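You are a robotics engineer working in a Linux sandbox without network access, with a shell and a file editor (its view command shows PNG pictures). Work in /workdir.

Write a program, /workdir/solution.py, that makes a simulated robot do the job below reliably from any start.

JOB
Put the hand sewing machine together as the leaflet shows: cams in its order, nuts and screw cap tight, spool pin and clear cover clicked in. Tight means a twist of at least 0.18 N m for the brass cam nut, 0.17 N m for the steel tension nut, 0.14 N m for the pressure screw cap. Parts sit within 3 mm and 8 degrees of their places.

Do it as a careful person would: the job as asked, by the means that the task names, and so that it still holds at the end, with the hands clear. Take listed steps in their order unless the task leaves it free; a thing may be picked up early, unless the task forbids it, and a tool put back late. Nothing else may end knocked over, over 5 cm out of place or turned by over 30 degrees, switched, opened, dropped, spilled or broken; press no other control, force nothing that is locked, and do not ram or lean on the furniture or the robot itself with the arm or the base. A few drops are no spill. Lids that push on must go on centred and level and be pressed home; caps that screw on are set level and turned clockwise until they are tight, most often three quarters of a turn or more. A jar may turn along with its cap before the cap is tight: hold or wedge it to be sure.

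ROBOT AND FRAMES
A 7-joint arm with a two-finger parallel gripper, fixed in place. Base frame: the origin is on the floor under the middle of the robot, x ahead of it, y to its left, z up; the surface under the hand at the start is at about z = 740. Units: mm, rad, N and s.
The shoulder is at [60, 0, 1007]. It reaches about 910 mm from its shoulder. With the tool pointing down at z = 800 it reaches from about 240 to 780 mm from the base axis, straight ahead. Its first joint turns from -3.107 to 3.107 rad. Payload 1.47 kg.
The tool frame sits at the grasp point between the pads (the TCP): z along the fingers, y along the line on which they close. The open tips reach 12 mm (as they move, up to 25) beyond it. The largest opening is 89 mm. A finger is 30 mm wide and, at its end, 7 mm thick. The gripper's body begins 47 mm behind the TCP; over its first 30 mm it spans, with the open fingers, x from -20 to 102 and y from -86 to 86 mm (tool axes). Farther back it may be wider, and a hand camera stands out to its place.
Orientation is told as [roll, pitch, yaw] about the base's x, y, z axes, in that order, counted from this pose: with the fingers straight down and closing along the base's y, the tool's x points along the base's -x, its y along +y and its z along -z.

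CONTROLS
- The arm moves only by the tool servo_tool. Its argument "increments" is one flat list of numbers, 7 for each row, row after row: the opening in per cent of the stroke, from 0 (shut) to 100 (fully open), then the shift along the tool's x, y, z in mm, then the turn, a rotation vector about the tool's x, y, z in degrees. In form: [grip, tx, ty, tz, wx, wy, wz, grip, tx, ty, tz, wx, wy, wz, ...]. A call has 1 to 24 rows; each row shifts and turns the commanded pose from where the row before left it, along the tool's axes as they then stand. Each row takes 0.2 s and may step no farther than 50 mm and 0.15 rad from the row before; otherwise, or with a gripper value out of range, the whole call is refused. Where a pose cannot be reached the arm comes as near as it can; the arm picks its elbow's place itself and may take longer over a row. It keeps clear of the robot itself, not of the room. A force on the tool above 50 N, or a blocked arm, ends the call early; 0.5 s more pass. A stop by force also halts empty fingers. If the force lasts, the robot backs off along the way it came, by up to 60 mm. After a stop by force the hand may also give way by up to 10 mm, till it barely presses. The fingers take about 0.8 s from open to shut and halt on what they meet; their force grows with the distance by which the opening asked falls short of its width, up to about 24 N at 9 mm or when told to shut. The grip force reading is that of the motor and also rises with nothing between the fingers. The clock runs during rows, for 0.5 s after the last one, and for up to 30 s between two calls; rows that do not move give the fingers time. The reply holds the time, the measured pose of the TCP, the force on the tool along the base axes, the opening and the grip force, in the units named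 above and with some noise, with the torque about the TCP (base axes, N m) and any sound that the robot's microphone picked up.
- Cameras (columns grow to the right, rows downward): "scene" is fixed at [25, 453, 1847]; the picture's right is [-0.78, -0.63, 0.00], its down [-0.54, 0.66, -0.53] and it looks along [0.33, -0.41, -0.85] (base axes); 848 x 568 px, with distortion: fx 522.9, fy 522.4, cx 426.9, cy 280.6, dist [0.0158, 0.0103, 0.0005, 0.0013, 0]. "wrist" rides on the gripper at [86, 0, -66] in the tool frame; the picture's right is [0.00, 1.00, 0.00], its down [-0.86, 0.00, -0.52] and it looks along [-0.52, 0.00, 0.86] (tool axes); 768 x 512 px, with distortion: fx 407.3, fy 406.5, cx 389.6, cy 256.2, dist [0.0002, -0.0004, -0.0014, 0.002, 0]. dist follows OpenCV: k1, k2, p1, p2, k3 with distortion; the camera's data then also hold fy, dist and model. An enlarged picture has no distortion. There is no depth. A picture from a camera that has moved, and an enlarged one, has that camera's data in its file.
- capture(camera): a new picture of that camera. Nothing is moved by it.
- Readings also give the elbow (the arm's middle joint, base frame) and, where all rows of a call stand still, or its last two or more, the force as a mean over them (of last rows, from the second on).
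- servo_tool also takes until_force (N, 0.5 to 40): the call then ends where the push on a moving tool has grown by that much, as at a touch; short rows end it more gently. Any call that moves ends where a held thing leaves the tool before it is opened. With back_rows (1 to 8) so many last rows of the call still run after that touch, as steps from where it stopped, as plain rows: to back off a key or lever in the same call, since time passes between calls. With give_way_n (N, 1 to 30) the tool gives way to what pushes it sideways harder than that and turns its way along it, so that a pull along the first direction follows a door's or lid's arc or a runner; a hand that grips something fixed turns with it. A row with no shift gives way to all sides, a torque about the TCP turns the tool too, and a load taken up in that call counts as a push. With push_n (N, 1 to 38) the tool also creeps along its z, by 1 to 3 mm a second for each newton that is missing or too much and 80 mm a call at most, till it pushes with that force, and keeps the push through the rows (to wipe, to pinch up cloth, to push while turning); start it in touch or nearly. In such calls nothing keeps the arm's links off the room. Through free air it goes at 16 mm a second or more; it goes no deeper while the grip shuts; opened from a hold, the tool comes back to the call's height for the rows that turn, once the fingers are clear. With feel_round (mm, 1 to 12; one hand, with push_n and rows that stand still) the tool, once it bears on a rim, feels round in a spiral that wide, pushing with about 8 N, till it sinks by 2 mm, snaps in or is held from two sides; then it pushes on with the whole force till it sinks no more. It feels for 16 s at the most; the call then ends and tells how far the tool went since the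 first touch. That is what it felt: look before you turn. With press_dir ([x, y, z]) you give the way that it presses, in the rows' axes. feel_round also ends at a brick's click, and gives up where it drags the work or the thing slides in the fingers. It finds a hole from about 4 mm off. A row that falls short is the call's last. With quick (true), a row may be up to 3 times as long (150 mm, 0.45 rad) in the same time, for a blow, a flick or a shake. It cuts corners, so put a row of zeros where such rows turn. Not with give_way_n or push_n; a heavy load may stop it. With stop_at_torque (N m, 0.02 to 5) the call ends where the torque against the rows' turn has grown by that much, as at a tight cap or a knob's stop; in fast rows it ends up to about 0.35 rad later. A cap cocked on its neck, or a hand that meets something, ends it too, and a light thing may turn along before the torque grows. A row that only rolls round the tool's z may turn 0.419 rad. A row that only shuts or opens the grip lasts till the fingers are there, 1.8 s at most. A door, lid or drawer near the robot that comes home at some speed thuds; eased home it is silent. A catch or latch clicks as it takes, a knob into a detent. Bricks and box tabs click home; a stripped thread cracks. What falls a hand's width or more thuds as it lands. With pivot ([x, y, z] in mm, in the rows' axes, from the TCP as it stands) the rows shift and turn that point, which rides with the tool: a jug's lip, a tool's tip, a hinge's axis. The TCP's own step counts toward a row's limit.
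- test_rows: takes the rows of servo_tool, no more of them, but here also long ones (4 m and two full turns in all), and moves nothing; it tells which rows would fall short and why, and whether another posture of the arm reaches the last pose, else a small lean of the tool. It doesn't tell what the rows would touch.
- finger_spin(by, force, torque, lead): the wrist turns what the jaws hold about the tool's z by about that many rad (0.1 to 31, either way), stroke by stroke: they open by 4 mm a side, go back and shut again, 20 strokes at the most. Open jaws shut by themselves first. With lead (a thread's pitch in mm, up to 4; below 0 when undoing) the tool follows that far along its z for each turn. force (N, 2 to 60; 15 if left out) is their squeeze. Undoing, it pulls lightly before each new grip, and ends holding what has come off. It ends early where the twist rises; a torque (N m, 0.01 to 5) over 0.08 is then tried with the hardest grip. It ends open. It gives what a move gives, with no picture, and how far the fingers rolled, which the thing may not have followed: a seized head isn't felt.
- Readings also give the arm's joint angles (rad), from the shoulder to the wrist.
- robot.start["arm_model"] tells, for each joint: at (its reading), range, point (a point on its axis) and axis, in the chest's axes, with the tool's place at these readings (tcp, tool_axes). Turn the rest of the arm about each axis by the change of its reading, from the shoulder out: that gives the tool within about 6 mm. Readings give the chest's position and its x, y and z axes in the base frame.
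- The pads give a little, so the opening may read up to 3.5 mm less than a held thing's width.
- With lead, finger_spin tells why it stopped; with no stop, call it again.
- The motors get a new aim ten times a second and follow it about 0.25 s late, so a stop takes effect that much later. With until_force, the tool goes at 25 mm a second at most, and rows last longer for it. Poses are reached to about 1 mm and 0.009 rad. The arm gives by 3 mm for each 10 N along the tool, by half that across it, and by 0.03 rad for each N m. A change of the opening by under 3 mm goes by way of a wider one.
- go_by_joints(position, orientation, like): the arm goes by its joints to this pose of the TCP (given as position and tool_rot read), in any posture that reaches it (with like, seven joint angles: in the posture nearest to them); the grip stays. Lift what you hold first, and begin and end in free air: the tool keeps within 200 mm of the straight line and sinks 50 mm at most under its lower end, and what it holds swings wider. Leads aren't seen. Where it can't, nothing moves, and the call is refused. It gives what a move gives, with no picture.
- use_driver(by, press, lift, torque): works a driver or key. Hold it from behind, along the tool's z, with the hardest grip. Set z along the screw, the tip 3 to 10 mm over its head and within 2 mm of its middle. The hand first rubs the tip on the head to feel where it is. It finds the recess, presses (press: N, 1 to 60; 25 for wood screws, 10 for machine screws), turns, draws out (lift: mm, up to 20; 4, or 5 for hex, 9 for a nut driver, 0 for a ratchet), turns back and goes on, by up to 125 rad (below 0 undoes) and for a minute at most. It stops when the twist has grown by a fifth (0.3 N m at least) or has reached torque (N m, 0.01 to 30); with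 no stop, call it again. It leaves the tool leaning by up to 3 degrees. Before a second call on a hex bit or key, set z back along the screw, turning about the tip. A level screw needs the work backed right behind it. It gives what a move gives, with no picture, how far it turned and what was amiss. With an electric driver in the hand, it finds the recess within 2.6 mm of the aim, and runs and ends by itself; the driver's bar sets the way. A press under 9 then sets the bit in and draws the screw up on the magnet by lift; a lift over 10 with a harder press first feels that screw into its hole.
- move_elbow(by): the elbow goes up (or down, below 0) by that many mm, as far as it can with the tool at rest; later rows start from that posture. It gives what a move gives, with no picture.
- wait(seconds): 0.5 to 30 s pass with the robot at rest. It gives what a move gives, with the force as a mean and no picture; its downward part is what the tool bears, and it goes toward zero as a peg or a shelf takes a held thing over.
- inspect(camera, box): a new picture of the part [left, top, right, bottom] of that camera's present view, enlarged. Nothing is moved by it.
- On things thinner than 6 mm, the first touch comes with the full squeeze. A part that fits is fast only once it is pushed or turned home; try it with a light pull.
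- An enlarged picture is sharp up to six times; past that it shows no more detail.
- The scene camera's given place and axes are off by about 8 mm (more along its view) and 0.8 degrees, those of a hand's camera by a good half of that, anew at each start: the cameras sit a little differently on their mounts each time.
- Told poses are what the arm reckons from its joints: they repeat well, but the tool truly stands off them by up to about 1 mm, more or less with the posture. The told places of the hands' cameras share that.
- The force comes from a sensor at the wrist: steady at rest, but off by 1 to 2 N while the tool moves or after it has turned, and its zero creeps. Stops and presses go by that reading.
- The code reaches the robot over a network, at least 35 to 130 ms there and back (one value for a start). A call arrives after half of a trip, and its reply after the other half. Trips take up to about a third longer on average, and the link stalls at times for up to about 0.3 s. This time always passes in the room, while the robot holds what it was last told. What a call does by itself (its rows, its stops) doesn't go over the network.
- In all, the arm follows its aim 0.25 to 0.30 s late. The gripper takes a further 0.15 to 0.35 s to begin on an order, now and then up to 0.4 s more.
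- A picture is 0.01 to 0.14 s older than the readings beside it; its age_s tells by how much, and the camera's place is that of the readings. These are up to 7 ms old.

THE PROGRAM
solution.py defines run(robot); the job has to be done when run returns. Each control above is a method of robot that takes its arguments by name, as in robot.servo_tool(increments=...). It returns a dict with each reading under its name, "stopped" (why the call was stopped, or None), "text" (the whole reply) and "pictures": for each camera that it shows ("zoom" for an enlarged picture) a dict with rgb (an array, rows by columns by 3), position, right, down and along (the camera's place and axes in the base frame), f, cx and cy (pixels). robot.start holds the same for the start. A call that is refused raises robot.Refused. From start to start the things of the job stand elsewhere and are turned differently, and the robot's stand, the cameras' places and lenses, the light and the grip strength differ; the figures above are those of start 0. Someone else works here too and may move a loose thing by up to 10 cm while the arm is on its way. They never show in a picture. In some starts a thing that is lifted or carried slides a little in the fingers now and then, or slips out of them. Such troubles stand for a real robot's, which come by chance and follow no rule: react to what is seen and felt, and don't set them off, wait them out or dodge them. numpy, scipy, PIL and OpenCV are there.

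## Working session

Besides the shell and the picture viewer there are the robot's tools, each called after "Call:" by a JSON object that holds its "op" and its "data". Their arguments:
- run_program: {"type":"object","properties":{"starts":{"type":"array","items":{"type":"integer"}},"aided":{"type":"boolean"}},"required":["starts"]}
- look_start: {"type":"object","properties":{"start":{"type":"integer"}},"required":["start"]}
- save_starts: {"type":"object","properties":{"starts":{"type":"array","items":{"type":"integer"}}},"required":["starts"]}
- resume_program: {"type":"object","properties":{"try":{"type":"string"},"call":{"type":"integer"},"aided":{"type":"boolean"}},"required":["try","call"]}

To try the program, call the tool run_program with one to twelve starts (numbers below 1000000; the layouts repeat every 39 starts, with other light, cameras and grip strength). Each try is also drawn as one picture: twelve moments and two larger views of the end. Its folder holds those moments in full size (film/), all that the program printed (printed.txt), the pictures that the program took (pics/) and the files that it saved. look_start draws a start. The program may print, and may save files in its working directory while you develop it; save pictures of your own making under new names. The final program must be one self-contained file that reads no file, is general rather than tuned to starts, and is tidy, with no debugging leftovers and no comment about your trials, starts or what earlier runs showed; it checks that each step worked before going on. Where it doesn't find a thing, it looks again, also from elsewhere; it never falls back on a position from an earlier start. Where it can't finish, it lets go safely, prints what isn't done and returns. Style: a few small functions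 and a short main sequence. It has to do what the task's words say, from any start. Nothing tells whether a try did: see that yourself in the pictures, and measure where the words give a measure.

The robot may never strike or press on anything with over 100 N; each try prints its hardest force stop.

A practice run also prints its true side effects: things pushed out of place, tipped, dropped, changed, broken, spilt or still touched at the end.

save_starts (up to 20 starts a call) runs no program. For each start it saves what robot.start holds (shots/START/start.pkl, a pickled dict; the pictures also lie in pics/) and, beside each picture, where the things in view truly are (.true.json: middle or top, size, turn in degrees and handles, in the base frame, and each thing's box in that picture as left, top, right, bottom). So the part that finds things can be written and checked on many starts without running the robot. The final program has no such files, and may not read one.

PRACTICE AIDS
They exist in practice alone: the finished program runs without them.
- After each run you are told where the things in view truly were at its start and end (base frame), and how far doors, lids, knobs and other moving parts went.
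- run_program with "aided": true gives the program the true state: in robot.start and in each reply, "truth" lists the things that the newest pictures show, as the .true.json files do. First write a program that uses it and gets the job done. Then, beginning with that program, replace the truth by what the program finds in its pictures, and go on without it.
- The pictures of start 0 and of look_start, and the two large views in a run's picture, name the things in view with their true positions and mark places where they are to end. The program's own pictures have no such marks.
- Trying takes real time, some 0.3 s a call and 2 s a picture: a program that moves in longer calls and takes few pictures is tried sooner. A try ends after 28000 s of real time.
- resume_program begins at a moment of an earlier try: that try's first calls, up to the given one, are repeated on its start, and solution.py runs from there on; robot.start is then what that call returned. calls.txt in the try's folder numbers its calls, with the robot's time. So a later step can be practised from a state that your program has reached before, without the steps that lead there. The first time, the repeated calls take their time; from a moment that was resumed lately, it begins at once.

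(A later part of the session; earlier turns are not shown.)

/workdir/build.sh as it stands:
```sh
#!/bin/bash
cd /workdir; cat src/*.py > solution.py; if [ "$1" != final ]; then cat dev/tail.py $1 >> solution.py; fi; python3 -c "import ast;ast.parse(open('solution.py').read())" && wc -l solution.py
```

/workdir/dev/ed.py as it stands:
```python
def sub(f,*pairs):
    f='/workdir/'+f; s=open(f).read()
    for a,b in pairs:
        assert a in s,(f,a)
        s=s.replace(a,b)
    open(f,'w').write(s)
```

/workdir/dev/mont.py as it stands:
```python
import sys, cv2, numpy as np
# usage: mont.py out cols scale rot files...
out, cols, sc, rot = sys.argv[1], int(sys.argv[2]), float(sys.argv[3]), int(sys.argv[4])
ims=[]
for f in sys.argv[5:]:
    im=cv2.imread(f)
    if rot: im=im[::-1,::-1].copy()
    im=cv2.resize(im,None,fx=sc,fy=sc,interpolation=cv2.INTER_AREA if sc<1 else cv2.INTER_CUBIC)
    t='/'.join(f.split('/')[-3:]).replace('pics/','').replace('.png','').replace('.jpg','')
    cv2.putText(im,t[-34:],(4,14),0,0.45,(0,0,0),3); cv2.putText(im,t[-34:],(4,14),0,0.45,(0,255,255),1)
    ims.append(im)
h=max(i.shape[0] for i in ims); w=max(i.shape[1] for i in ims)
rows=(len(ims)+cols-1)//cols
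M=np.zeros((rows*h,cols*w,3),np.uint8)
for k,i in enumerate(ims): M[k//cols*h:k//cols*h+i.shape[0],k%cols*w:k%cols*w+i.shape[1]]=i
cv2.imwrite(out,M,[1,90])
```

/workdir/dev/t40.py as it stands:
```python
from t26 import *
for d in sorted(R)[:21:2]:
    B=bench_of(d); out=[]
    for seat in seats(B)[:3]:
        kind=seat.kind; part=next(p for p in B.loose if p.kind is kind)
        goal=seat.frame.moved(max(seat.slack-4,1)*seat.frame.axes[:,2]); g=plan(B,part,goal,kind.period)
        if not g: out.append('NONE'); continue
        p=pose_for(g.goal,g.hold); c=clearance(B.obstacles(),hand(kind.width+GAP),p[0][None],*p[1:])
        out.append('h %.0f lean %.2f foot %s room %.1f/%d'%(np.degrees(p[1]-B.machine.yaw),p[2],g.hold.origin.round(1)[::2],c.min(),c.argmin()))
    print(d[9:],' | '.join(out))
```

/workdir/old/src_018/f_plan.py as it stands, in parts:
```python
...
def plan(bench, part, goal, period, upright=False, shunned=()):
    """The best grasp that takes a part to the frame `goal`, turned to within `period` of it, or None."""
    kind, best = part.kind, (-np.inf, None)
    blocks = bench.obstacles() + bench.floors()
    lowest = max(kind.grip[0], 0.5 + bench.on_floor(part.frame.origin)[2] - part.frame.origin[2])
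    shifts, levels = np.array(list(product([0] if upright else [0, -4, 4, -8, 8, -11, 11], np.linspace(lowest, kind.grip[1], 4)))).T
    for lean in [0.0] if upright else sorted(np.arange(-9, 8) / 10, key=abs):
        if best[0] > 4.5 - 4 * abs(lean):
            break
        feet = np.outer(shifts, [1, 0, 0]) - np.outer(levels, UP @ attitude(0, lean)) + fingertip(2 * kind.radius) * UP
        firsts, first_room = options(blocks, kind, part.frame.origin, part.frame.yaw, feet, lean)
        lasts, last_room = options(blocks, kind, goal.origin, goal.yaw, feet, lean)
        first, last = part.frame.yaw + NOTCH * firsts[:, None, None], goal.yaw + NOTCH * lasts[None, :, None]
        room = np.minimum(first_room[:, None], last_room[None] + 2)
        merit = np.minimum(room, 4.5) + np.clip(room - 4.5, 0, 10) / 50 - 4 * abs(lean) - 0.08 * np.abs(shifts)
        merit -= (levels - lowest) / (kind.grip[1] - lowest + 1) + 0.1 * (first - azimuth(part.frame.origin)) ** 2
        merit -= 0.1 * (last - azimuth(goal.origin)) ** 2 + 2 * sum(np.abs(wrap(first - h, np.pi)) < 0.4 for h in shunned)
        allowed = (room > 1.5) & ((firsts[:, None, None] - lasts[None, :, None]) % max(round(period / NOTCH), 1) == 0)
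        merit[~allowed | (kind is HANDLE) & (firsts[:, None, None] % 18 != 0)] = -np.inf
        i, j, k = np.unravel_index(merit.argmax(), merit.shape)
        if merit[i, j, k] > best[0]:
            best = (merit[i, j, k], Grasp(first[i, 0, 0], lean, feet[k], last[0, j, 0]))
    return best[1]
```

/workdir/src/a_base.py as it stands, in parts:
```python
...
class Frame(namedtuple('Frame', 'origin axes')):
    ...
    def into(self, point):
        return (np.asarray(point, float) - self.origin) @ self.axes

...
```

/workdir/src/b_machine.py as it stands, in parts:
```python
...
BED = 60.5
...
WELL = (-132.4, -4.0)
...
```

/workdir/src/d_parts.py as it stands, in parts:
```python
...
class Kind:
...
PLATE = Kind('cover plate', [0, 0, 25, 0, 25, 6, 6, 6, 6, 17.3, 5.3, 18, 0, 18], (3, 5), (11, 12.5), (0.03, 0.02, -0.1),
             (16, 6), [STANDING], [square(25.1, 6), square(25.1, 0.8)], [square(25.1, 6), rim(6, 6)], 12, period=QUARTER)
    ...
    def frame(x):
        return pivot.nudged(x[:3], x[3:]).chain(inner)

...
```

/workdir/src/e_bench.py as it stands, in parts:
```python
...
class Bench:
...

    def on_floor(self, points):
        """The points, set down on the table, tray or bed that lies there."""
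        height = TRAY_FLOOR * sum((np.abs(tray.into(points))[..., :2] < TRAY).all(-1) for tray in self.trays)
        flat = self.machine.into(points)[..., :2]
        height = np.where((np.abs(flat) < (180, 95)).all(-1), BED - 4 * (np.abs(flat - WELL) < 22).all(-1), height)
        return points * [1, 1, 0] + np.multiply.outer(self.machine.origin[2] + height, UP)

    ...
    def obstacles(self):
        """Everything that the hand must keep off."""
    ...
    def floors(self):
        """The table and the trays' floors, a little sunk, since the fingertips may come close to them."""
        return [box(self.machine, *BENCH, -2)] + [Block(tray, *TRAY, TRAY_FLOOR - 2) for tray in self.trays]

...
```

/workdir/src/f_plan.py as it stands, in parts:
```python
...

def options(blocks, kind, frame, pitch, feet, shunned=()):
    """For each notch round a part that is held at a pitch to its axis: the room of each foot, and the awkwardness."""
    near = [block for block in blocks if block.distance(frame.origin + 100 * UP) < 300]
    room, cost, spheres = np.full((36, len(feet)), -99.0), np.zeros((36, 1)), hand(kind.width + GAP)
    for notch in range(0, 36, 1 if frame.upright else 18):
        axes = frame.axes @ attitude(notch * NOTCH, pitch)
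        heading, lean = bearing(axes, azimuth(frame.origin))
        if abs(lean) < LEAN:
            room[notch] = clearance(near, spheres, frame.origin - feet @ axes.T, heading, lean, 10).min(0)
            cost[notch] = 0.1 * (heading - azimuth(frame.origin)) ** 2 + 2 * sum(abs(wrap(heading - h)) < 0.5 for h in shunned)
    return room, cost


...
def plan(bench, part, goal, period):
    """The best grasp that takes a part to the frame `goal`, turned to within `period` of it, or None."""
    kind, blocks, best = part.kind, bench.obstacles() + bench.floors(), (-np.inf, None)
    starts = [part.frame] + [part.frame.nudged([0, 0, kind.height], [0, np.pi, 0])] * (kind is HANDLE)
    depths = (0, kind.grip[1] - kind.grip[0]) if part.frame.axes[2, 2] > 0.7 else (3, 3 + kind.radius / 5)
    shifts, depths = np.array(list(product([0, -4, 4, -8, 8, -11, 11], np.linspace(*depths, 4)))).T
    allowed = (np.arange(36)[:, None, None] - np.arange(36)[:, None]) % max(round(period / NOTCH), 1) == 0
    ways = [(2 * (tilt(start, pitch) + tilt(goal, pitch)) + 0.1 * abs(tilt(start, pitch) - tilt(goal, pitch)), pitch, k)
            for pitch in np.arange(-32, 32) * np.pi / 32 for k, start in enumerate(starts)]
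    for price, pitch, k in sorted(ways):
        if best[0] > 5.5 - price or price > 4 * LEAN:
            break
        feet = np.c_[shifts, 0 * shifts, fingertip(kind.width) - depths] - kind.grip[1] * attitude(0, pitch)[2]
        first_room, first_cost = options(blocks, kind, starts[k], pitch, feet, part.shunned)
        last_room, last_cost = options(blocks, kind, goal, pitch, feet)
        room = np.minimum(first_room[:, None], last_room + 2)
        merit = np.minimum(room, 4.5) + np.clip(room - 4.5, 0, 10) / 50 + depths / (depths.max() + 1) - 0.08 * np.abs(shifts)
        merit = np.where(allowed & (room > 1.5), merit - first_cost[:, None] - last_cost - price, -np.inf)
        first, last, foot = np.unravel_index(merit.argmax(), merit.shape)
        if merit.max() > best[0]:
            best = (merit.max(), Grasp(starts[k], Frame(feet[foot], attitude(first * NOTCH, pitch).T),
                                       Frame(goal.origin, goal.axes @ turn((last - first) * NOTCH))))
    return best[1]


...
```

```bash
cd /workdir && python3 dev/mont.py v/a.jpg 4 1 0 runs/021_start0/loc_02[1-4]*.jpg runs/021_start10/loc_02[2-9]*.jpg runs/021_start10/loc_03[0-3]*.jpg; grep -n "lift\|FAILED\|LOC" runs/021_start10/log.txt | sed -n 21,60p | cut -c1-200
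```

```text
97: 130.0 #106 FAILED the way to the bobbin case is blocked
104: 140.4 #113 LOC 21 look_on_post bobbin case d [-0.1  0.7 -2.8] rot [-0.  0. -0.] sup 0.27 truth-fit [-190.6  -81.8  -28.4] tilt 0 cpu 0.1
107: 143.0 #116 LOC 22 examine bobbin case d [-2.7  4.2 -0. ] rot [-0. -0. -0.] sup 0.06 truth-fit [ 16.  -30.3  -0.2] tilt 0 cpu 0.1
131: 182.7 #149 LOC 23 examine bobbin case d [-4.1 10.2  0. ] rot [0. 0. 0.] sup 0.93 truth-fit [-1.3 -0.6 -0.2] tilt 0 cpu 0.1
132: 182.7 #149 LOC 24 examine bobbin case d [ 2.6 10.4 -0. ] rot [  0.   -0.  160.8] sup 0.33 truth-fit [ 6.6 -3.3 -9.5] tilt 0 cpu 3.8
133: 182.7 #149 LOC 25 examine bobbin case d [-3.7 10.1  0. ] rot [-0. -0. -0.] sup 0.62 truth-fit [-1.7 -0.5 -0.2] tilt 0 cpu 0.1
138: 194.7 #153 LOC 26 sight bobbin case d [-0.7 -0.4  0. ] rot [0. 0. 0.] sup 0.91 truth-fit [-0.7 -0.2 -0.2] tilt 0 cpu 0.1
144: 204.4 #158 LOC 27 feel_hold bobbin case d [-0.3 -0.   0.5] rot [ 0.   0.1 -0. ] sup 0.83 truth-fit [-0.2  0.6 -0.5] tilt 0 cpu 0.1
146: 205.4 #159      lift 23.9 xy [0.  0.1]
148: 206.7 #160      lift 17.2 xy [0.5 0.2]
150: 223.9 #161      lift 13.9 xy [ 1.5 -5.7]
152: 224.8 #162      lift 12.3 xy [ 1.5 -3.4]
156: 229.2 #166 LOC 28 look_on_post bobbin case d [ 0.2  0.4 -1.6] rot [-0.  0.  0.] sup 0.33 truth-fit [-0.7 -1.4  8.4] tilt 39 cpu 0.1
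163: 238.8 #171 LOC 29 sight bobbin d [-0.7 -0.8  0. ] rot [-0.  0.  0.] sup 0.94 truth-fit [-1.1  0.6  0.9] tilt 0 cpu 0.0
169: 250.0 #176 LOC 30 feel_hold bobbin d [-0.8 -0.   0.5] rot [0.  0.3 0. ] sup 0.82 truth-fit [1.6 1.  0.2] tilt 0 cpu 0.1
173: 252.5 #179      lift 21.3 xy [0.5 0.4]
175: 253.9 #180      lift 16.9 xy [-0.3  1.2]
177: 271.5 #181      lift 13.8 xy [-2.2  2.4]
179: 272.6 #182      lift 14.2 xy [-2.   2.2]
181: 281.7 #183      lift 14.2 xy [-1.  2.]
183: 282.9 #184      lift 14.0 xy [-2.   2.1]
185: 300.1 #185      lift 13.4 xy [-2.   2.6]
189: 303.4 #188 LOC 31 feel_hold bobbin d [-1.5 -0.1  2.7] rot [-0.   1.7  0. ] sup 0.31 truth-fit [ 1.9  1.1 -0.1] tilt 44 cpu 0.1
193: 306.1 #191      lift 20.8 xy [-0.4 -1.6]
195: 307.5 #192      lift 17.4 xy [-1.3  1.1]
197: 324.7 #193      lift 16.2 xy [-1.   0.8]
199: 325.8 #194      lift 17.0 xy [-0.5  0.8]
201: 343.0 #195      lift 15.2 xy [-1.5  1.3]
203: 344.1 #196      lift 15.4 xy [-1.4  1.2]
205: 350.4 #197      lift 16.7 xy [-0.5  0.5]
207: 351.4 #198 FAILED the bobbin does not go on
210: 355.0 #200 LOC 32 feel_hold bobbin d [ 0.1  0.  -1.8] rot [-0.  -0.5  0. ] sup 0.37 truth-fit [2.6 1.  2.5] tilt 42 cpu 0.1
222: 369.6 #212 LOC 33 look_on_post bobbin d [0.2 0.9 3.3] rot [-0. -0. -0.] sup 0.27 truth-fit [  86.4 -186.4  -44.4] tilt 0 cpu 0.1
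225: 372.5 #215 LOC 34 examine bobbin d [ 2.5 -3.   0. ] rot [-0. -0. -0.] sup 0.89 truth-fit [-1.5  0.6  0.9] tilt 0 cpu 0.0
230: 379.3 #219 LOC 35 sight bobbin d [-1.   0.1  0. ] rot [-0.  0.  0.] sup 0.91 truth-fit [-0.6  0.5  0.9] tilt 0 cpu 0.1
236: 390.9 #224 LOC 36 feel_hold bobbin d [-1.  -0.1  0.6] rot [-0.   0.3  0. ] sup 0.79 truth-fit [ 2.   0.4 -0.1] tilt 0 cpu 0.1
240: 393.5 #227      lift 23.4 xy [-0.1  0.8]
242: 394.9 #228      lift 15.4 xy [-2.2  2.3]
244: 400.9 #229      lift 15.5 xy [-2.1  2.7]
246: 402.1 #230      lift 15.5 xy [-2.4  2.6]
```

View /workdir/v/a.jpg

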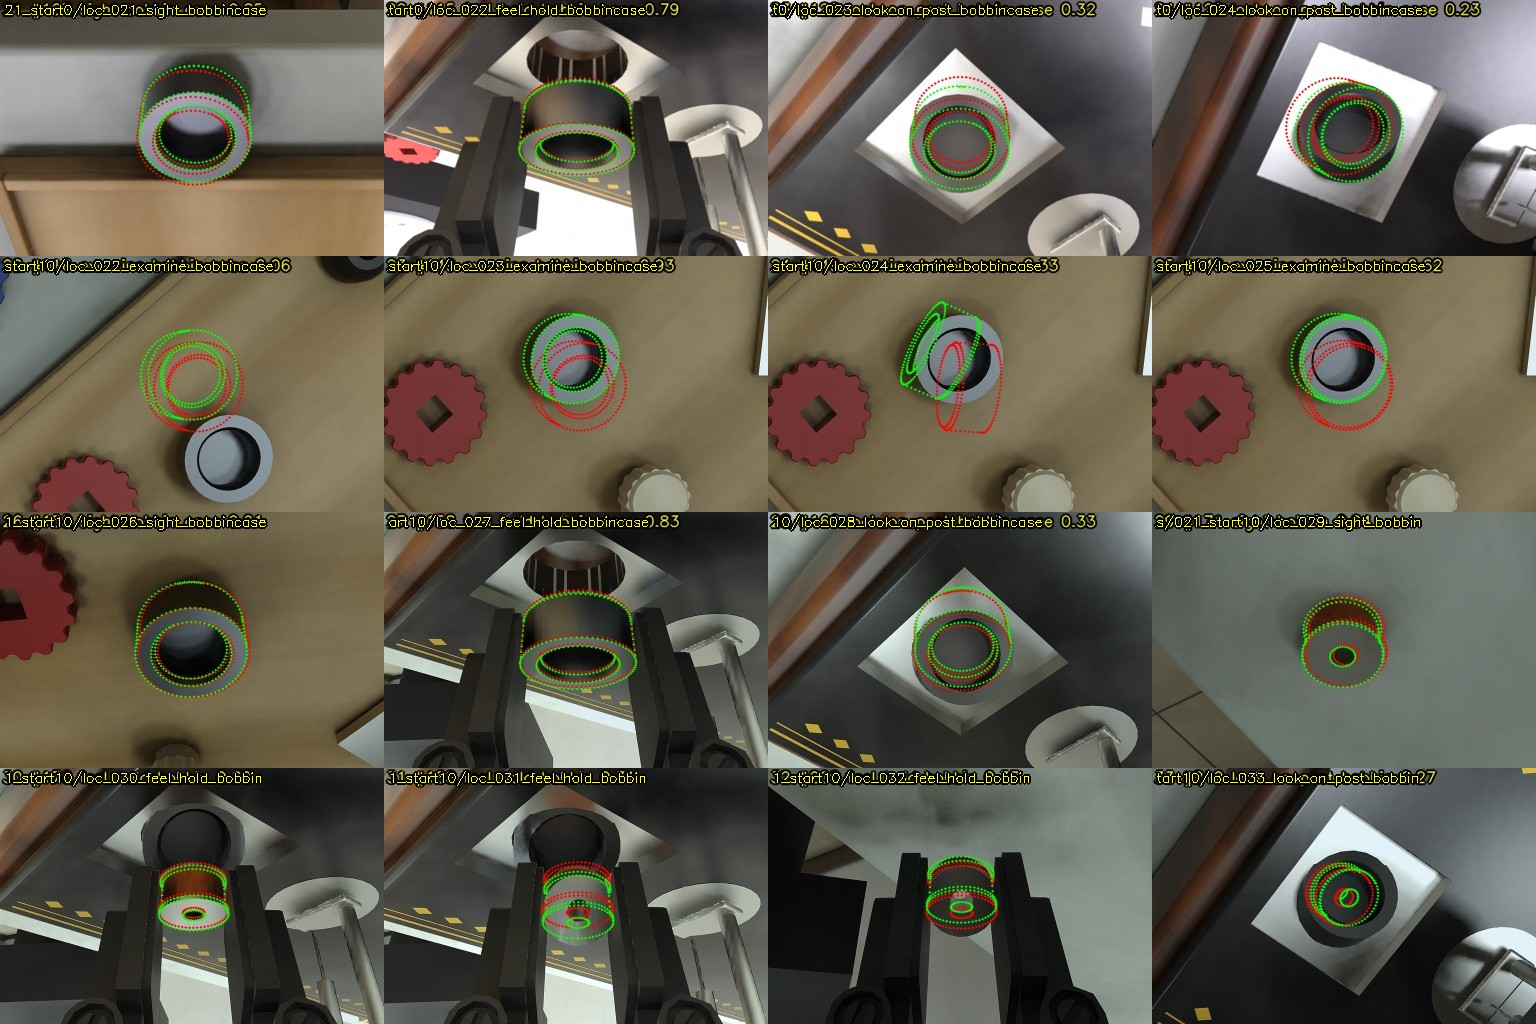

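```bash
cd /workdir && export OMP_NUM_THREADS=1 && cat > /tmp/e.py <<'EOF'
import sys; sys.path.insert(0,'dev')
from ed import sub
sub('src/e_bench.py',("""        flat = self.machine.into(points)[..., :2]
        height = np.where((np.abs(flat) < (180, 95)).all(-1), BED - 4 * (np.abs(flat - WELL) < 22).all(-1), height)
""","""        on_bed = (np.abs(self.machine.into(points)[..., :2]) < (180, 95)).all(-1)
        height = np.where(on_bed, BED - 4 * self.in_recess(points), height)
"""),
("""    def on_floor(self, points):""","""    def in_recess(self, points):
        return (np.abs(self.machine.into(points)[..., :2] - WELL) < 22).all(-1)

    def on_floor(self, points):"""))
sub('src/f_plan.py',("def options(blocks, kind, frame, pitch, feet, shunned=()):","def options(bench, kind, frame, pitch, feet, shunned=()):"),
("near = [block for block in blocks if block","near = [block for block in bench.obstacles() + bench.floors() if block"),
("""    for notch in range(0, 36, 1 if frame.upright else 18):""","""    square_to_it = kind is not PLATE and bench.in_recess(frame.origin)
    for notch in range(0, 36, 18 if not frame.upright else 9 if square_to_it else 1):"""),
("kind, blocks, best = part.kind, bench.obstacles() + bench.floors(), (-np.inf, None)","kind, best = part.kind, (-np.inf, None)"),
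("options(blocks, kind, starts[k]","options(bench, kind, starts[k]"),("options(blocks, kind, goal","options(bench, kind, goal"))
EOF
python3 /tmp/e.py; ./build.sh; python3 dev/t40.py
```

```text
1361 solution.py
start0 h 180 lean 0.29 foot [ 6.9 32.6] room 0.7/3 | h 180 lean 0.20 foot [ 1.4 32. ] room 0.7/4 | h 150 lean 0.29 foot [11.6 35.6] room 1.8/5
start10 h 180 lean 0.20 foot [ 2.  32.9] room 0.4/5 | h 180 lean 0.20 foot [ 1.4 32. ] room 0.7/4 | h 150 lean 0.29 foot [11.6 35.6] room 1.8/5
start2 h 180 lean 0.20 foot [ 2.  32.9] room 0.4/5 | h 180 lean 0.29 foot [10.  31.9] room 1.9/4 | h 150 lean 0.29 foot [11.6 35.6] room 1.8/5
start4 h 180 lean 0.20 foot [ 2.  32.9] room 0.4/5 | h 180 lean 0.29 foot [10.  31.9] room 1.9/4 | h 160 lean 0.29 foot [11.6 35.6] room 4.1/5
start6 h 180 lean 0.20 foot [ 2.  32.9] room 0.4/5 | h 180 lean 0.29 foot [10.  31.9] room 1.9/4 | h 150 lean 0.29 foot [11.6 35.6] room 1.8/5
start8 h 180 lean 0.20 foot [ 2.  32.9] room 0.4/5 | h 180 lean 0.59 foot [14.9 30.5] room 1.7/4 | h 150 lean 0.29 foot [11.6 35.6] room 1.8/5
start13 h 180 lean 0.20 foot [ 2.  32.9] room 0.4/5 | h 180 lean 0.29 foot [10.  31.9] room 1.9/4 | h 150 lean 0.29 foot [11.6 35.6] room 1.8/5
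start21 h 180 lean 0.20 foot [ 2.  32.9] room 0.4/5 | h 180 lean 0.29 foot [10.  31.9] room 1.9/4 | h 150 lean 0.29 foot [11.6 35.6] room 1.8/5
start27 h 180 lean 0.20 foot [ 2.  32.9] room 0.4/5 | h 180 lean 0.29 foot [10.  31.9] room 1.9/4 | h 150 lean 0.29 foot [11.6 35.6] room 1.8/5
start35 h 180 lean 0.20 foot [ 2.  32.9] room 0.4/5 | h 180 lean 0.20 foot [ 1.4 32. ] room 0.7/4 | h 160 lean 0.29 foot [11.6 35.6] room 4.1/5
start24 h 180 lean 0.20 foot [ 2.  32.9] room 0.4/5 | h 180 lean 0.29 foot [10.  31.9] room 1.9/4 | h 150 lean 0.29 foot [11.6 35.6] room 1.8/5
```

Call:
{"op": "run_program", "data": {"starts": [0,3,20,10], "aided": true}}

```text
start 0: the program ran to its end; ended at 1102 s after 657 calls; force stops 0; side effects: none; picture: runs/022_start0/film.png
truly, at the start (base frame, mm): bobbin case middle [272.0, 218.0, 747.0], turned 106.0 degrees; orange bobbin middle [288.0, 344.0, 746.0], turned 146.0 degrees; bobbin cover plate middle [519.0, 198.0, 758.0], turned -90.0 degrees; blue stitch cam middle [455.0, 282.0, 753.0], turned -90.0 degrees; yellow stitch cam middle [401.0, 386.0, 744.0], turned 176.0 degrees; red stitch cam middle [274.0, 57.0, 744.0], turned 40.0 degrees; white stitch cam middle [668.0, 129.0, 744.0], turned -24.0 degrees; green stitch cam middle [391.0, 282.0, 753.0], turned -90.0 degrees; tension disc middle [327.0, -398.0, 758.0], turned -90.0 degrees; tension disc middle [391.0, -398.0, 758.0], turned -90.0 degrees; spring cup middle [401.0, 228.0, 757.0], turned -7.0 degrees; red spool felt middle [455.0, -398.0, 758.0], turned -90.0 degrees; teal thread spool middle [273.0, -446.0, 768.0], turned 131.0 degrees; wooden crank handle middle [327.0, -482.0, 761.0], turned 91.0 degrees; brass cam nut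 middle [624.0, -260.0, 747.0], turned 11.0 degrees; clear cam cover middle [455.0, -482.0, 779.0], turned -90.0 degrees
truly, at the end (base frame, mm): bobbin cover plate middle [481.0, 66.0, 803.0], turned -90.0 degrees; blue stitch cam middle [485.0, -187.0, 969.0], turned -180.0 degrees; yellow stitch cam middle [485.0, -187.0, 977.0], turned 90.0 degrees; red stitch cam middle [485.0, -187.0, 985.0], turned 0.0 degrees; white stitch cam middle [485.0, -187.0, 993.0], turned -90.0 degrees; green stitch cam middle [485.0, -187.0, 1001.0], turned -180.0 degrees; tension disc middle [485.0, -58.0, 972.0], turned -57.0 degrees; tension disc middle [485.0, -58.0, 967.0], turned -46.0 degrees; spring cup middle [485.0, -58.0, 983.0], turned -47.0 degrees; red spool felt middle [485.0, -120.0, 967.0], turned -78.0 degrees; teal thread spool middle [485.0, -120.0, 998.0], turned 170.0 degrees; wooden crank handle middle [427.0, -289.0, 879.0], turned -180.0 degrees; brass cam nut middle [485.0, -187.0, 1011.0], turned -21.0 degrees; clear cam cover middle [485.0, -187.0, 996.0], turned -60.0 degrees; steel tension nut middle [485.0, -58.0, 997.0], turned 52.0 degrees; pressure screw cap middle [485.0, 2.0, 977.0], turned 154.0 degrees
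trying again: the steel tension nut is not in the fingers
the machine is put together

start 3: the program ran to its end; ended at 922 s after 426 calls; force stops 0; side effects: none; picture: runs/022_start3/film.png
truly, at the start (base frame, mm): bobbin case middle [168.0, 582.0, 756.0], turned -39.0 degrees; orange bobbin middle [280.0, 267.0, 746.0], turned -157.0 degrees; bobbin cover plate middle [256.0, 601.0, 758.0], turned -43.0 degrees; blue stitch cam middle [90.0, 531.0, 753.0], turned -157.0 degrees; yellow stitch cam middle [238.0, 705.0, 753.0], turned -43.0 degrees; red stitch cam middle [30.0, 630.0, 744.0], turned -81.0 degrees; white stitch cam middle [195.0, 658.0, 753.0], turned -43.0 degrees; green stitch cam middle [93.0, 705.0, 744.0], turned -132.0 degrees; tension disc middle [548.0, 56.0, 758.0], turned -45.0 degrees; tension disc middle [593.0, 101.0, 758.0], turned -45.0 degrees; spring cup middle [189.0, 537.0, 757.0], turned 131.0 degrees; red spool felt middle [639.0, 146.0, 758.0], turned -45.0 degrees; teal thread spool middle [675.0, 216.0, 777.0], turned -8.0 degrees; wooden crank handle middle [607.0, -4.0, 761.0], turned 135.0 degrees; brass cam nut middle [654.0, 395.0, 747.0], turned 62.0 degrees; clear cam cover middle [698.0, 87.0, 779.0], turned -45.0 degrees
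truly, at the end (base frame, mm): bobbin cover plate middle [329.0, 492.0, 803.0], turned -45.0 degrees; blue stitch cam middle [510.0, 317.0, 969.0], turned 136.0 degrees; yellow stitch cam middle [511.0, 317.0, 977.0], turned -45.0 degrees; red stitch cam middle [511.0, 317.0, 985.0], turned -135.0 degrees; white stitch cam middle [511.0, 317.0, 993.0], turned -45.0 degrees; green stitch cam middle [511.0, 316.0, 1001.0], turned 135.0 degrees; tension disc middle [548.0, 56.0, 758.0], turned -45.0 degrees; tension disc middle [593.0, 101.0, 758.0], turned -45.0 degrees; spring cup middle [189.0, 537.0, 757.0], turned 131.0 degrees; red spool felt middle [639.0, 146.0, 758.0], turned -45.0 degrees; teal thread spool middle [675.0, 216.0, 777.0], turned -8.0 degrees; wooden crank handle middle [607.0, -4.0, 761.0], turned 135.0 degrees; brass cam nut middle [654.0, 395.0, 747.0], turned 62.0 degrees; clear cam cover middle [698.0, 87.0, 779.0], turned -45.0 degrees; steel tension nut middle [754.0, 187.0, 755.0], turned -43.0 degrees; pressure screw cap middle [560.0, 647.0, 752.0], turned -120.0 degrees
trying again: the green cam does not go on
trying again: the brass cam nut cannot be grasped
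trying again: the brass cam nut cannot be grasped
trying again: the brass cam nut cannot be grasped
trying again: the brass cam nut cannot be grasped
trying again: the brass cam nut cannot be grasped
trying again: the brass cam nut cannot be grasped
trying again: the brass cam nut cannot be grasped
trying again: the brass cam nut cannot be grasped
trying again: the brass cam nut cannot be grasped
not fitted: brass cam nut, clear cover, tension disc, tension disc, spring cup, screw cap, steel tension nut, spool pin, spool felt, thread spool, crank handle

start 20: the program ran to its end; ended at 982 s after 612 calls; force stops 0; side effects: none; picture: runs/022_start20/film.png
truly, at the start (base frame, mm): bobbin case middle [237.0, 308.0, 747.0], turned 160.0 degrees; orange bobbin middle [392.0, 437.0, 755.0], turned 1.0 degrees; bobbin cover plate middle [469.0, 398.0, 758.0], turned -90.0 degrees; blue stitch cam middle [400.0, 494.0, 753.0], turned -7.0 degrees; yellow stitch cam middle [644.0, 250.0, 744.0], turned -144.0 degrees; red stitch cam middle [348.0, 577.0, 744.0], turned 151.0 degrees; white stitch cam middle [402.0, 376.0, 753.0], turned -68.0 degrees; green stitch cam middle [301.0, 504.0, 753.0], turned -87.0 degrees; tension disc middle [278.0, -192.0, 758.0], turned -90.0 degrees; tension disc middle [342.0, -192.0, 758.0], turned -90.0 degrees; spring cup middle [238.0, 30.0, 748.0], turned 72.0 degrees; red spool felt middle [406.0, -192.0, 758.0], turned -90.0 degrees; teal thread spool middle [480.0, -171.0, 777.0], turned 149.0 degrees; wooden crank handle middle [278.0, -276.0, 761.0], turned 91.0 degrees; brass cam nut middle [535.0, -351.0, 747.0], turned 20.0 degrees; clear cam cover middle [406.0, -276.0, 779.0], turned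 -90.0 degrees
truly, at the end (base frame, mm): bobbin cover plate middle [431.0, 266.0, 803.0], turned -90.0 degrees; blue stitch cam middle [435.0, 13.0, 969.0], turned 0.0 degrees; yellow stitch cam middle [435.0, 13.0, 977.0], turned -180.0 degrees; red stitch cam middle [435.0, 13.0, 985.0], turned 90.0 degrees; white stitch cam middle [435.0, 13.0, 993.0], turned -180.0 degrees; green stitch cam middle [435.0, 13.0, 1001.0], turned 180.0 degrees; tension disc middle [435.0, 142.0, 972.0], turned -18.0 degrees; tension disc middle [435.0, 142.0, 967.0], turned -51.0 degrees; spring cup middle [435.0, 142.0, 983.0], turned 61.0 degrees; red spool felt middle [435.0, 80.0, 967.0], turned -21.0 degrees; teal thread spool middle [434.0, 80.0, 998.0], turned 179.0 degrees; wooden crank handle middle [377.0, -89.0, 879.0], turned 180.0 degrees; brass cam nut middle [435.0, 13.0, 1011.0], turned 80.0 degrees; clear cam cover middle [435.0, 13.0, 996.0], turned -50.0 degrees; steel tension nut middle [435.0, 142.0, 997.0], turned 28.0 degrees; pressure screw cap middle [435.0, 202.0, 977.0], turned 0.0 degrees
the machine is put together

start 10: the program ran to its end; ended at 1115 s after 741 calls; force stops 0; side effects: sm cam green on the floor; picture: runs/022_start10/film.png
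truly, at the start (base frame, mm): bobbin case middle [53.0, 667.0, 756.0], turned -149.0 degrees; orange bobbin middle [187.0, 374.0, 746.0], turned -101.0 degrees; bobbin cover plate middle [166.0, 666.0, 758.0], turned 93.0 degrees; blue stitch cam middle [-43.0, 701.0, 744.0], turned -141.0 degrees; yellow stitch cam middle [193.0, 802.0, 753.0], turned -44.0 degrees; red stitch cam middle [16.0, 616.0, 753.0], turned -44.0 degrees; white stitch cam middle [355.0, 674.0, 744.0], turned -125.0 degrees; green stitch cam middle [31.0, 741.0, 744.0], turned 149.0 degrees; tension disc middle [477.0, 126.0, 758.0], turned -45.0 degrees; tension disc middle [523.0, 172.0, 758.0], turned -45.0 degrees; spring cup middle [108.0, 724.0, 757.0], turned 0.0 degrees; red spool felt middle [568.0, 217.0, 758.0], turned -45.0 degrees; teal thread spool middle [690.0, 223.0, 777.0], turned 76.0 degrees; wooden crank handle middle [537.0, 67.0, 761.0], turned 136.0 degrees; brass cam nut middle [586.0, 427.0, 747.0], turned 16.0 degrees; clear cam cover middle [627.0, 158.0, 779.0], turned -45.0 degrees
truly, at the end (base frame, mm): bobbin cover plate middle [258.0, 564.0, 803.0], turned 45.0 degrees; blue stitch cam middle [440.0, 387.0, 969.0], turned 135.0 degrees; yellow stitch cam middle [440.0, 387.0, 977.0], turned -42.0 degrees; red stitch cam middle [440.0, 387.0, 985.0], turned -45.0 degrees; white stitch cam middle [440.0, 387.0, 993.0], turned -135.0 degrees; green stitch cam middle [365.0, -351.0, 4.0], turned 54.0 degrees; tension disc middle [477.0, 126.0, 758.0], turned -45.0 degrees; tension disc middle [523.0, 172.0, 758.0], turned -45.0 degrees; spring cup middle [108.0, 724.0, 757.0], turned 0.0 degrees; red spool felt middle [568.0, 217.0, 758.0], turned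 -45.0 degrees; teal thread spool middle [690.0, 223.0, 777.0], turned 76.0 degrees; wooden crank handle middle [537.0, 67.0, 761.0], turned 136.0 degrees; brass cam nut middle [586.0, 427.0, 747.0], turned 16.0 degrees; clear cam cover middle [627.0, 158.0, 779.0], turned -45.0 degrees; steel tension nut middle [730.0, 148.0, 747.0], turned -50.0 degrees; pressure screw cap middle [105.0, 590.0, 761.0], turned -43.0 degrees
trying again: the way to the bobbin case is blocked
trying again: the green cam is not in the fingers
trying again: the green cam was not found
trying again: the green cam was not found
trying again: the green cam was not found
trying again: the green cam was not found
trying again: the green cam was not found
trying again: the green cam was not found
trying again: the green cam was not found
trying again: the green cam was not found
not fitted: green cam, brass cam nut, clear cover, tension disc, tension disc, spring cup, screw cap, steel tension nut, spool pin, spool felt, thread spool, crank handle
```

```bash
cd /workdir && awk '/=== STEP green/,0' runs/022_start10/log.txt | cut -c1-260 | head -30; echo; awk '/=== STEP green/,0' runs/022_start3/log.txt | cut -c1-260 | head -70
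```

```text
 371.7 #245 === STEP green cam real 544
 371.7 #245 PLAN green cam [-418.1  -38.6   -0. ] zaxis 1.0 h 0.64 lean -0.20 -> h -0.36 lean -0.20 foot [-0.8  0.  26.9] cpu 1.4
 374.2 #246    . servo 1  [ 436.2  384.4 1123.2] F [ 0.1  0.  -0.1] Tz -0.01 w 48.1 0.0 j [ 1.3 -0.3  0.6] | 
 378.3 #247    . servo 16  [  37.4  647.1 1121.6] F [ 1.3 -0.8 -0.2] Tz 0.0 w 48.9 0.0 j [ 1.2 -0.7 -0.4] | 
 380.6 #248    . servo 8  [ 35.2 736.1 852.7] F [ 1.1 -0.7 -0.1] Tz 0.01 w 48.9 0.0 j [ 1.1 -0.9 -0.4] | 
 380.6 #249 LOC 44 sight green cam d [-0.4  0.2 -0. ] rot [ 0.   0.  -0.2] sup 0.95 truth-fit [-1.6 -0.2  0.3] tilt 0 cpu 0.1
 384.0 #250    . servo 4 {'until_force': 8} [ 35.5 736.8 787.5] F [ 0.  -0.1  0.3] Tz 0.0 w 48.9 0.2 j [ 1.  -0.9 -0.4] | 
 384.8 #251    . servo 1  [ 35.4 736.6 786. ] F [ 0.  -0.1  0.2] Tz 0.0 w 48.9 0.1 j [ 1.  -0.9 -0.4] | 
 385.6 #252    . servo 1  [ 35.4 738.  785.6] F [ 0.  -0.2  0.1] Tz 0.0 w 48.9 0.0 j [ 1.  -0.9 -0.4] | 
 387.2 #253    . servo 5 {'until_force': 5} [ 35.  737.7 766.2] F [-0.1  0.2  0. ] Tz 0.0 w 48.9 0.0 j [ 1.  -0.9 -0.4] | 
 389.1 #254    . servo 1  [ 35.7 738.  766.5] F [-0.1  0.2  0.1] Tz 0.0 w 40.8 27.3 j [ 1.  -1.  -0.4] | 
 389.1 #254 ROUTE top 336 len 763 cpu 1.2
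 395.7 #255    . servo 24  [ 349.9  384.6 1049.3] F [-1.1  1.   0.1] Tz -0.04 w 40.8 27.7 j [ 2.  -0.6  0.7] | 
 397.3 #256    . servo 6  [ 431.9  385.1 1080.4] F [-1.1  1.  -0.5] Tz -0.03 w 15.1 1.9 j [ 1.6 -0.5  0.7] | heard: thud / stopped in row 6: the held thing left the tool
 397.3 #256 FAILED the green cam is not in the fingers
 398.9 #257    . servo 1  [ 431.6  384.4 1080. ] F [-1.1  0.9  0.1] Tz -0.03 w 48.1 0.1 j [ 1.6 -0.5  0.7] | heard: thud
 400.1 #258    . servo 3  [ 431.3  384.5 1104. ] F [-1.   0.8  0.1] Tz -0.04 w 48.1 0.1 j [ 1.6 -0.5  0.7] | 
 400.9 #259    . servo 1  [ 431.5  384.2 1119.5] F [-1.1  0.7 -0.1] Tz -0.04 w 48.1 0.0 j [ 1.5 -0.5  0.7] | 
 402.9 #260    . servo 1  [ 431.5  384.3 1119.4] F [-1.1  0.8 -0.1] Tz -0.04 w 88.4 0.1 j [ 1.5 -0.5  0.7] | 
 404.3 #261    . servo 3  [ 467.   279.  1136.5] F [-0.8  1.4  0.1] Tz -0.08 w 88.4 0.1 j [ 2.1 -0.7  0.4] | 
 405.4 #262    . wait 0 {'seconds': 0.5} [ 466.6  278.7 1136.1] F [-0.9  1.1  0.2] Tz -0.07 w 88.4 0.0 j [ 2.1 -0.7  0.4] | 
 405.4 #263 LOC 45 look_on_post green cam d [ 0.2 -0.6 -5.7] rot [0.  0.  7.5] sup 0.50 truth-fit [ 468.6 -574.1 -990. ] tilt 0 cpu 0.2
 409.8 #264    . servo 17  [ -66.5  616.3 1127.1] F [ 0.3  1.1 -0.1] Tz 0.04 w 88.4 0.0 j [ 1.3 -0.5  0.4] | 
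 410.9 #265    . wait 0 {'seconds': 0.5} [ -66.4  616.3 1127.2] F [0.2 1.2 0. ] Tz 0.03 w 88.4 0.0 j [ 1.3 -0.5  0.4] | 
 410.9 #266 LOC 46 examine green cam d [ 0.7 -1.1  0. ] rot [-0.  -0.   1.7] sup 0.01 truth-fit [  331.7 -1091.   -739.7] tilt 0 cpu 0.3
 414.3 #267    . servo 12  [ 334.7  451.3 1119. ] F [-1.3  1.9  0. ] Tz -0.19 w 88.4 0.0 j [ 2.2 -0.9  0.9] | 
 415.3 #268    . wait 0 {'seconds': 0.5} [ 335.7  451.2 1119. ] F [-0.8  1.7  0. ] Tz -0.16 w 88.4 0.1 j [ 2.2 -0.9  0.9] | 
 417.8 #270    . servo 9  [ 376.3  430.2 1122. ] F [-1.7  0.7  0.3] Tz 0.01 w 88.4 0.0 j [ 2.1 -0.3  1.5] | 
 418.8 #271    . wait 0 {'seconds': 0.5} [ 376.4  430.2 1122.2] F [-1.9  0.8  0.1] Tz 0.01 w 88.4 0.1 j [ 2.1 -0.3  1.5] | 
 423.1 #273    . servo 18  [ 300.6  507.1 1122.4] F [ 0.5  1.  -0.1] Tz 0.07 w 88.4 0.1 j [ 1.8 -0.6 -0.5] | 

 478.1 #283 === STEP green cam real 712
 478.1 #283 PLAN green cam [-449.6  -20.3   -0. ] zaxis 1.0 h -0.25 lean 0.00 -> h 0.35 lean -0.00 foot [ 4.   0.  25.3] cpu 0.7
 480.1 #284    . servo 1  [ 510.9  316.9 1119.9] F [0.2 0.  0.2] Tz 0.0 w 48.1 0.1 j [ 0.3 -0.1 -0.3] | 
 483.2 #285    . servo 12  [  88.7  595.3 1119.6] F [ 0.4  0.3 -0.6] Tz 0.0 w 49.2 0.1 j [ 0.5 -0.3  0.4] | 
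 485.6 #286    . servo 8  [ 93.  702.5 849.5] F [ 0.3 -0.4 -1. ] Tz 0.0 w 49.2 0.2 j [ 0.4 -0.4  0.4] | 
 485.6 #287 LOC 47 sight green cam d [-0.6 -0.6 -0. ] rot [ 0.  -0.   0.1] sup 0.77 truth-fit [ 0.  -0.3  0.3] tilt 0 cpu 0.1
 489.1 #288    . servo 4 {'until_force': 8} [ 92.9 702.2 782.8] F [0.1 0.  0.3] Tz 0.0 w 49.2 0.1 j [ 0.4 -0.4  0.4] | 
 489.9 #289    . servo 1  [ 92.1 701.4 784.4] F [-0.1  0.2 -0.2] Tz -0.01 w 49.2 0.0 j [ 0.4 -0.4  0.4] | 
 491.6 #290    . servo 5 {'until_force': 5} [ 91.6 701.2 764.4] F [-0.1  0.3  0.3] Tz 0.01 w 49.2 0.1 j [ 0.4 -0.4  0.4] | 
 493.6 #291    . servo 1  [ 91.6 701.2 764.7] F [0.1 0.2 0.4] Tz 0.01 w 40.7 27.6 j [ 0.4 -0.4  0.4] | 
 493.6 #291 ROUTE top 334 len 802 cpu 1.0
 500.0 #292    . servo 24  [508.8 444.2 997.1] F [ 0.1 -0.2 -0.3] Tz 0.01 w 40.7 27.4 j [ 0.4 -0.2 -0.1] | 
 502.2 #293    . servo 8  [ 508.7  313.3 1059.4] F [-0.2 -0.1  0.6] Tz 0.0 w 40.7 27.4 j [ 0.4 -0.1 -0.3] | 
 502.2 #294 LOC 48 feel_hold green cam d [-0.3 -0.   0. ] rot [ 0.  -0.2 -0.1] sup 0.69 truth-fit [ 0.5  0.3 -0.5] tilt 0 cpu 0.2
 503.5 #295    . servo 1  [ 508.8  313.8 1050.9] F [-0.3  0.   0.5] Tz 0.01 w 40.7 26.9 j [ 0.4 -0.1 -0.3] | 
 503.5 #295      lift 30.2 xy [ 0.  -0.3]
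 505.9 #296    . servo 8 {'until_force': 6} [ 508.3  313.9 1026.2] F [-0.1 -0.6  0.4] Tz 0.01 w 40.7 27.6 j [ 0.4 -0.1 -0.3] | stopped in row 8: touch
 505.9 #296      lift 5.5 xy [-0.4 -0.6]
 513.9 #297    . servo 3 {'push_n': 8, 'feel_round': 3} [ 508.5  313.3 1025.3] F [-0.4  0.   0.8] Tz 0.01 w 40.7 27.4 j [ 0.4 -0.1 -0.3] | the tool went since the first touch: [0.0, -0.6, -1.1] / stopped in row 3: it sank and bears again, or is held from two s
 513.9 #297      lift 4.7 xy [-0.  -0.4]
 515.3 #298    . servo 3 {'until_force': 6} [ 508.4  313.3 1025.2] F [0.  0.3 0.5] Tz 0.0 w 40.7 27.2 j [ 0.4 -0.1 -0.3] | stopped in row 3: touch
 515.3 #298      lift 4.6 xy [-0.1 -0.5]
 520.7 #299    . servo 3 {'push_n': 8, 'feel_round': 3} [ 507.7  312.6 1024.9] F [0.9 0.2 0.2] Tz 0.0 w 40.7 27.0 j [ 0.4 -0.1 -0.4] | the tool went since the first touch: [-0.4, -0.5, -0.1] / stopped in row 3: it sank and bears again, or is held from two side
 520.7 #299      lift 4.4 xy [-0.1 -0.8]
 522.3 #300    . servo 3 {'until_force': 6} [ 507.9  312.6 1024.8] F [0.4 0.3 0.4] Tz -0.01 w 40.7 27.0 j [ 0.4 -0.1 -0.4] | stopped in row 3: touch
 522.3 #300      lift 4.3 xy [-0.2 -0.8]
 528.4 #301    . servo 3 {'push_n': 8, 'feel_round': 3} [ 507.8  312.  1024.7] F [0.6 0.6 0.7] Tz 0.01 w 40.7 27.8 j [ 0.4 -0.1 -0.4] | the tool went since the first touch: [-0.1, -0.5, -0.1] / stopped in row 3: it sank and bears again, or is held from two sid
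 528.4 #301      lift 4.3 xy [-0.  -0.8]
 531.0 #302    . servo 10 {'until_force': 15} [ 507.4  311.7 1057.6] F [0.1 0.3 0.1] Tz -0.01 w 40.7 27.5 j [ 0.4 -0.1 -0.4] | 
 531.0 #302 ROUTE top 338 len 42 cpu 0.2
 532.6 #303    . servo 3  [ 508.4  313.2 1058.7] F [0.5 0.1 0.3] Tz -0.01 w 40.7 27.5 j [ 0.4 -0.1 -0.3] | 
 532.6 #304 LOC 49 feel_hold green cam d [-0.6 -0.   0.3] rot [0.  3.1 1.2] sup 0.69 truth-fit [ 1.1  0.1 -0.1] tilt 3 cpu 0.2
 533.7 #305    . servo 1  [ 508.3  312.8 1050. ] F [0.4 0.4 0. ] Tz 0.0 w 40.7 28.0 j [ 0.4 -0.1 -0.3] | 
 534.6 #306    . servo 1  [ 508.2  313.6 1050. ] F [ 0.3  0.3 -0.1] Tz -0.01 w 40.7 27.5 j [ 0.4 -0.1 -0.3] | 
 534.6 #306      lift 29.8 xy [-0.3 -0.2]
 536.9 #307    . servo 8 {'until_force': 6} [ 508.   313.4 1025.8] F [-0.8 -0.9  0. ] Tz 0.01 w 40.7 27.6 j [ 0.4 -0.1 -0.3] | stopped in row 8: touch
 536.9 #307      lift 5.6 xy [-0.3 -0.5]
 542.7 #308    . servo 3 {'push_n': 8, 'feel_round': 3} [ 507.6  312.5 1024.9] F [-0.1  0.1  0.6] Tz 0.0 w 40.7 27.7 j [ 0.4 -0.1 -0.3] | the tool went since the first touch: [-0.5, -1.1, -1.0] / stopped in row 3: it sank and bears again, or is held from two s
 542.7 #308      lift 4.9 xy [-0.  -0.8]
 544.1 #309    . servo 3 {'until_force': 6} [ 507.6  312.5 1024.9] F [0.  0.1 0.9] Tz 0.01 w 40.7 27.8 j [ 0.4 -0.1 -0.3] | stopped in row 3: touch
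 544.1 #309      lift 4.9 xy [-0.  -0.8]
 550.2 #310    . servo 3 {'push_n': 8, 'feel_round': 3} [ 507.4  312.1 1024.7] F [0.2 0.6 0.7] Tz 0.01 w 40.7 27.3 j [ 0.4 -0.  -0.3] | the tool went since the first touch: [-0.2, -0.5, -0.1] / stopped in row 3: it sank and bears again, or is held from two sid
 550.2 #310      lift 4.8 xy [-0.  -0.6]
 551.6 #311    . servo 3 {'until_force': 6} [ 507.6  312.2 1024.6] F [-0.3  0.2  0.8] Tz 0.0 w 40.7 27.7 j [ 0.4 -0.  -0.3] | stopped in row 3: touch
 551.6 #311      lift 4.7 xy [-0.1 -0.6]
 557.8 #312    . servo 3 {'push_n': 8, 'feel_round': 3} [ 507.1  311.1 1024.1] F [0.2 0.3 0.8] Tz -0.01 w 40.7 27.7 j [ 0.4 -0.  -0.4] | the tool went since the first touch: [-0.5, -0.8, -0.3] / stopped in row 3: it sank and bears again, or is held from two si
 557.8 #312      lift 4.3 xy [ 0.3 -1.1]
 560.0 #313    . servo 8 {'until_force': 15} [ 506.6  311.  1050. ] F [ 0.  -0.2 -0.3] Tz 0.0 w 40.7 27.7 j [ 0.4 -0.  -0.4] | 
 560.0 #313 FAILED the green cam does not go on
 560.0 #313 ROUTE top 330 len 801 cpu 1.0
 566.6 #314    . servo 24  [ 90.9 608.1 805.5] F [ 0.1 -0.1 -0.6] Tz 0.0 w 40.7 27.4 j [ 0.6 -0.5  0.6] | 
 568.6 #315    . servo 6  [ 90.7 700.7 790.1] F [ 0.3 -0.2 -0.8] Tz 0.0 w 40.7 27.0 j [ 0.5 -0.5  0.5] | 
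 568.6 #316 LOC 50 feel_hold green cam d [-0.3 -0.   0.2] rot [0.  1.  0.8] sup 0.74 truth-fit [0.2 0.2 0.1] tilt 2 cpu 0.2
 569.9 #317    . servo 1  [ 91.3 699.8 781.4] F [ 0.  -0.2 -1.1] Tz 0.01 w 40.7 27.2 j [ 0.5 -0.5  0.5] | 
 570.7 #318    . servo 1  [ 91.2 701.8 781.6] F [ 0.2 -0.1 -0.6] Tz 0.01 w 40.7 27.4 j [ 0.5 -0.5  0.5] | 
 571.5 #319    . servo 1  [ 91.3 700.6 782.4] F [ 0.4  0.  -0.5] Tz 0.01 w 40.7 27.3 j [ 0.5 -0.5  0.5] | 
 573.6 #320    . servo 6 {'until_force': 3} [ 91.3 701.3 765.3] F [-0.1  0.   0.3] Tz -0.01 w 40.7 27.4 j [ 0.5 -0.5  0.5] | stopped in row 6: touch
 574.8 #321    . servo 1  [ 91.3 701.3 765.3] F [ 0.1 -0.1 -0.3] Tz 0.0 w 47.6 0.2 j [ 0.5 -0.5  0.5] | 
 575.9 #322    . servo 2  [ 91.2 701.  789.1] F [ 0.1 -0.1 -0.2] Tz -0.01 w 47.6 0.1 j [ 0.5 -0.5  0.5] | 
 576.9 #323    . servo 1  [ 91.2 701.2 789.3] F [ 0.1 -0.1  0. ] Tz 0.0 w 53.6 0.0 j [ 0.5 -0.5  0.5] | 
 578.0 #324    . servo 2  [ 91.  701.1 813.7] F [-0.5  0.2 -0.1] Tz -0.01 w 53.6 0.0 j [ 0.5 -0.5  0.5] | 
 580.2 #325    . servo 8  [  87.1  617.4 1119.6] F [-0.3  0.1 -0.4] Tz 0.0 w 53.6 0.1 j [ 0.6 -0.3  0.4] | 
 581.7 #326    . servo 1  [  87.2  617.3 1120.5] F [ 0.   0.1 -0.2] Tz 0.0 w 88.8 0.0 j [ 0.6 -0.3  0.4] | 
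 585.4 #327    . servo 15  [ 525.   215.4 1143.1] F [-0.7 -0.6  1.1] Tz 0.0 w 88.8 0.1 j [ 0.1  0.  -0.1] | 
 586.5 #328    . wait 0 {'seconds': 0.5} [ 525.2  215.6 1143.2] F [-0.6 -0.5  0.7] Tz 0.01 w 88.8 0.1 j [ 0.1  0.  -0.1] | 
 586.5 #329 LOC 51 look_on_post green cam d [ 0.2 -0.5 -5. ] rot [ 0.   0.  -7.8] sup 0.44 truth-fit [-570.9  -20.1 -250.7] tilt 0 cpu 0.2
 591.1 #330    . servo 18  [ -31.1  622.5 1131.8] F [-1.1 -0.7 -1.4] Tz -0.06 w 88.8 0.0 j [ 0.8 -0.3  0.3] | 
 592.2 #331    . wait 0 {'seconds': 0.5} [ -31.2  622.3 1132.3] F [-1.2 -0.7 -1.4] Tz -0.07 w 88.8 0.1 j [ 0.8 -0.3  0.3] | 
 592.2 #332 LOC 52 examine green cam d [ 1.2  1.2 -0. ] rot [ -0.    0.  -14.9] sup 0.92 truth-fit [-1.1 -0.4  0.3] tilt 0 cpu 0.3
 592.2 #332 PLAN green cam [-449.6  -19.6   -0. ] zaxis 1.0 h 0.37 lean -0.00 -> h -0.35 lean -0.00 foot [ 4.   0.  25.3] cpu 0.7
```

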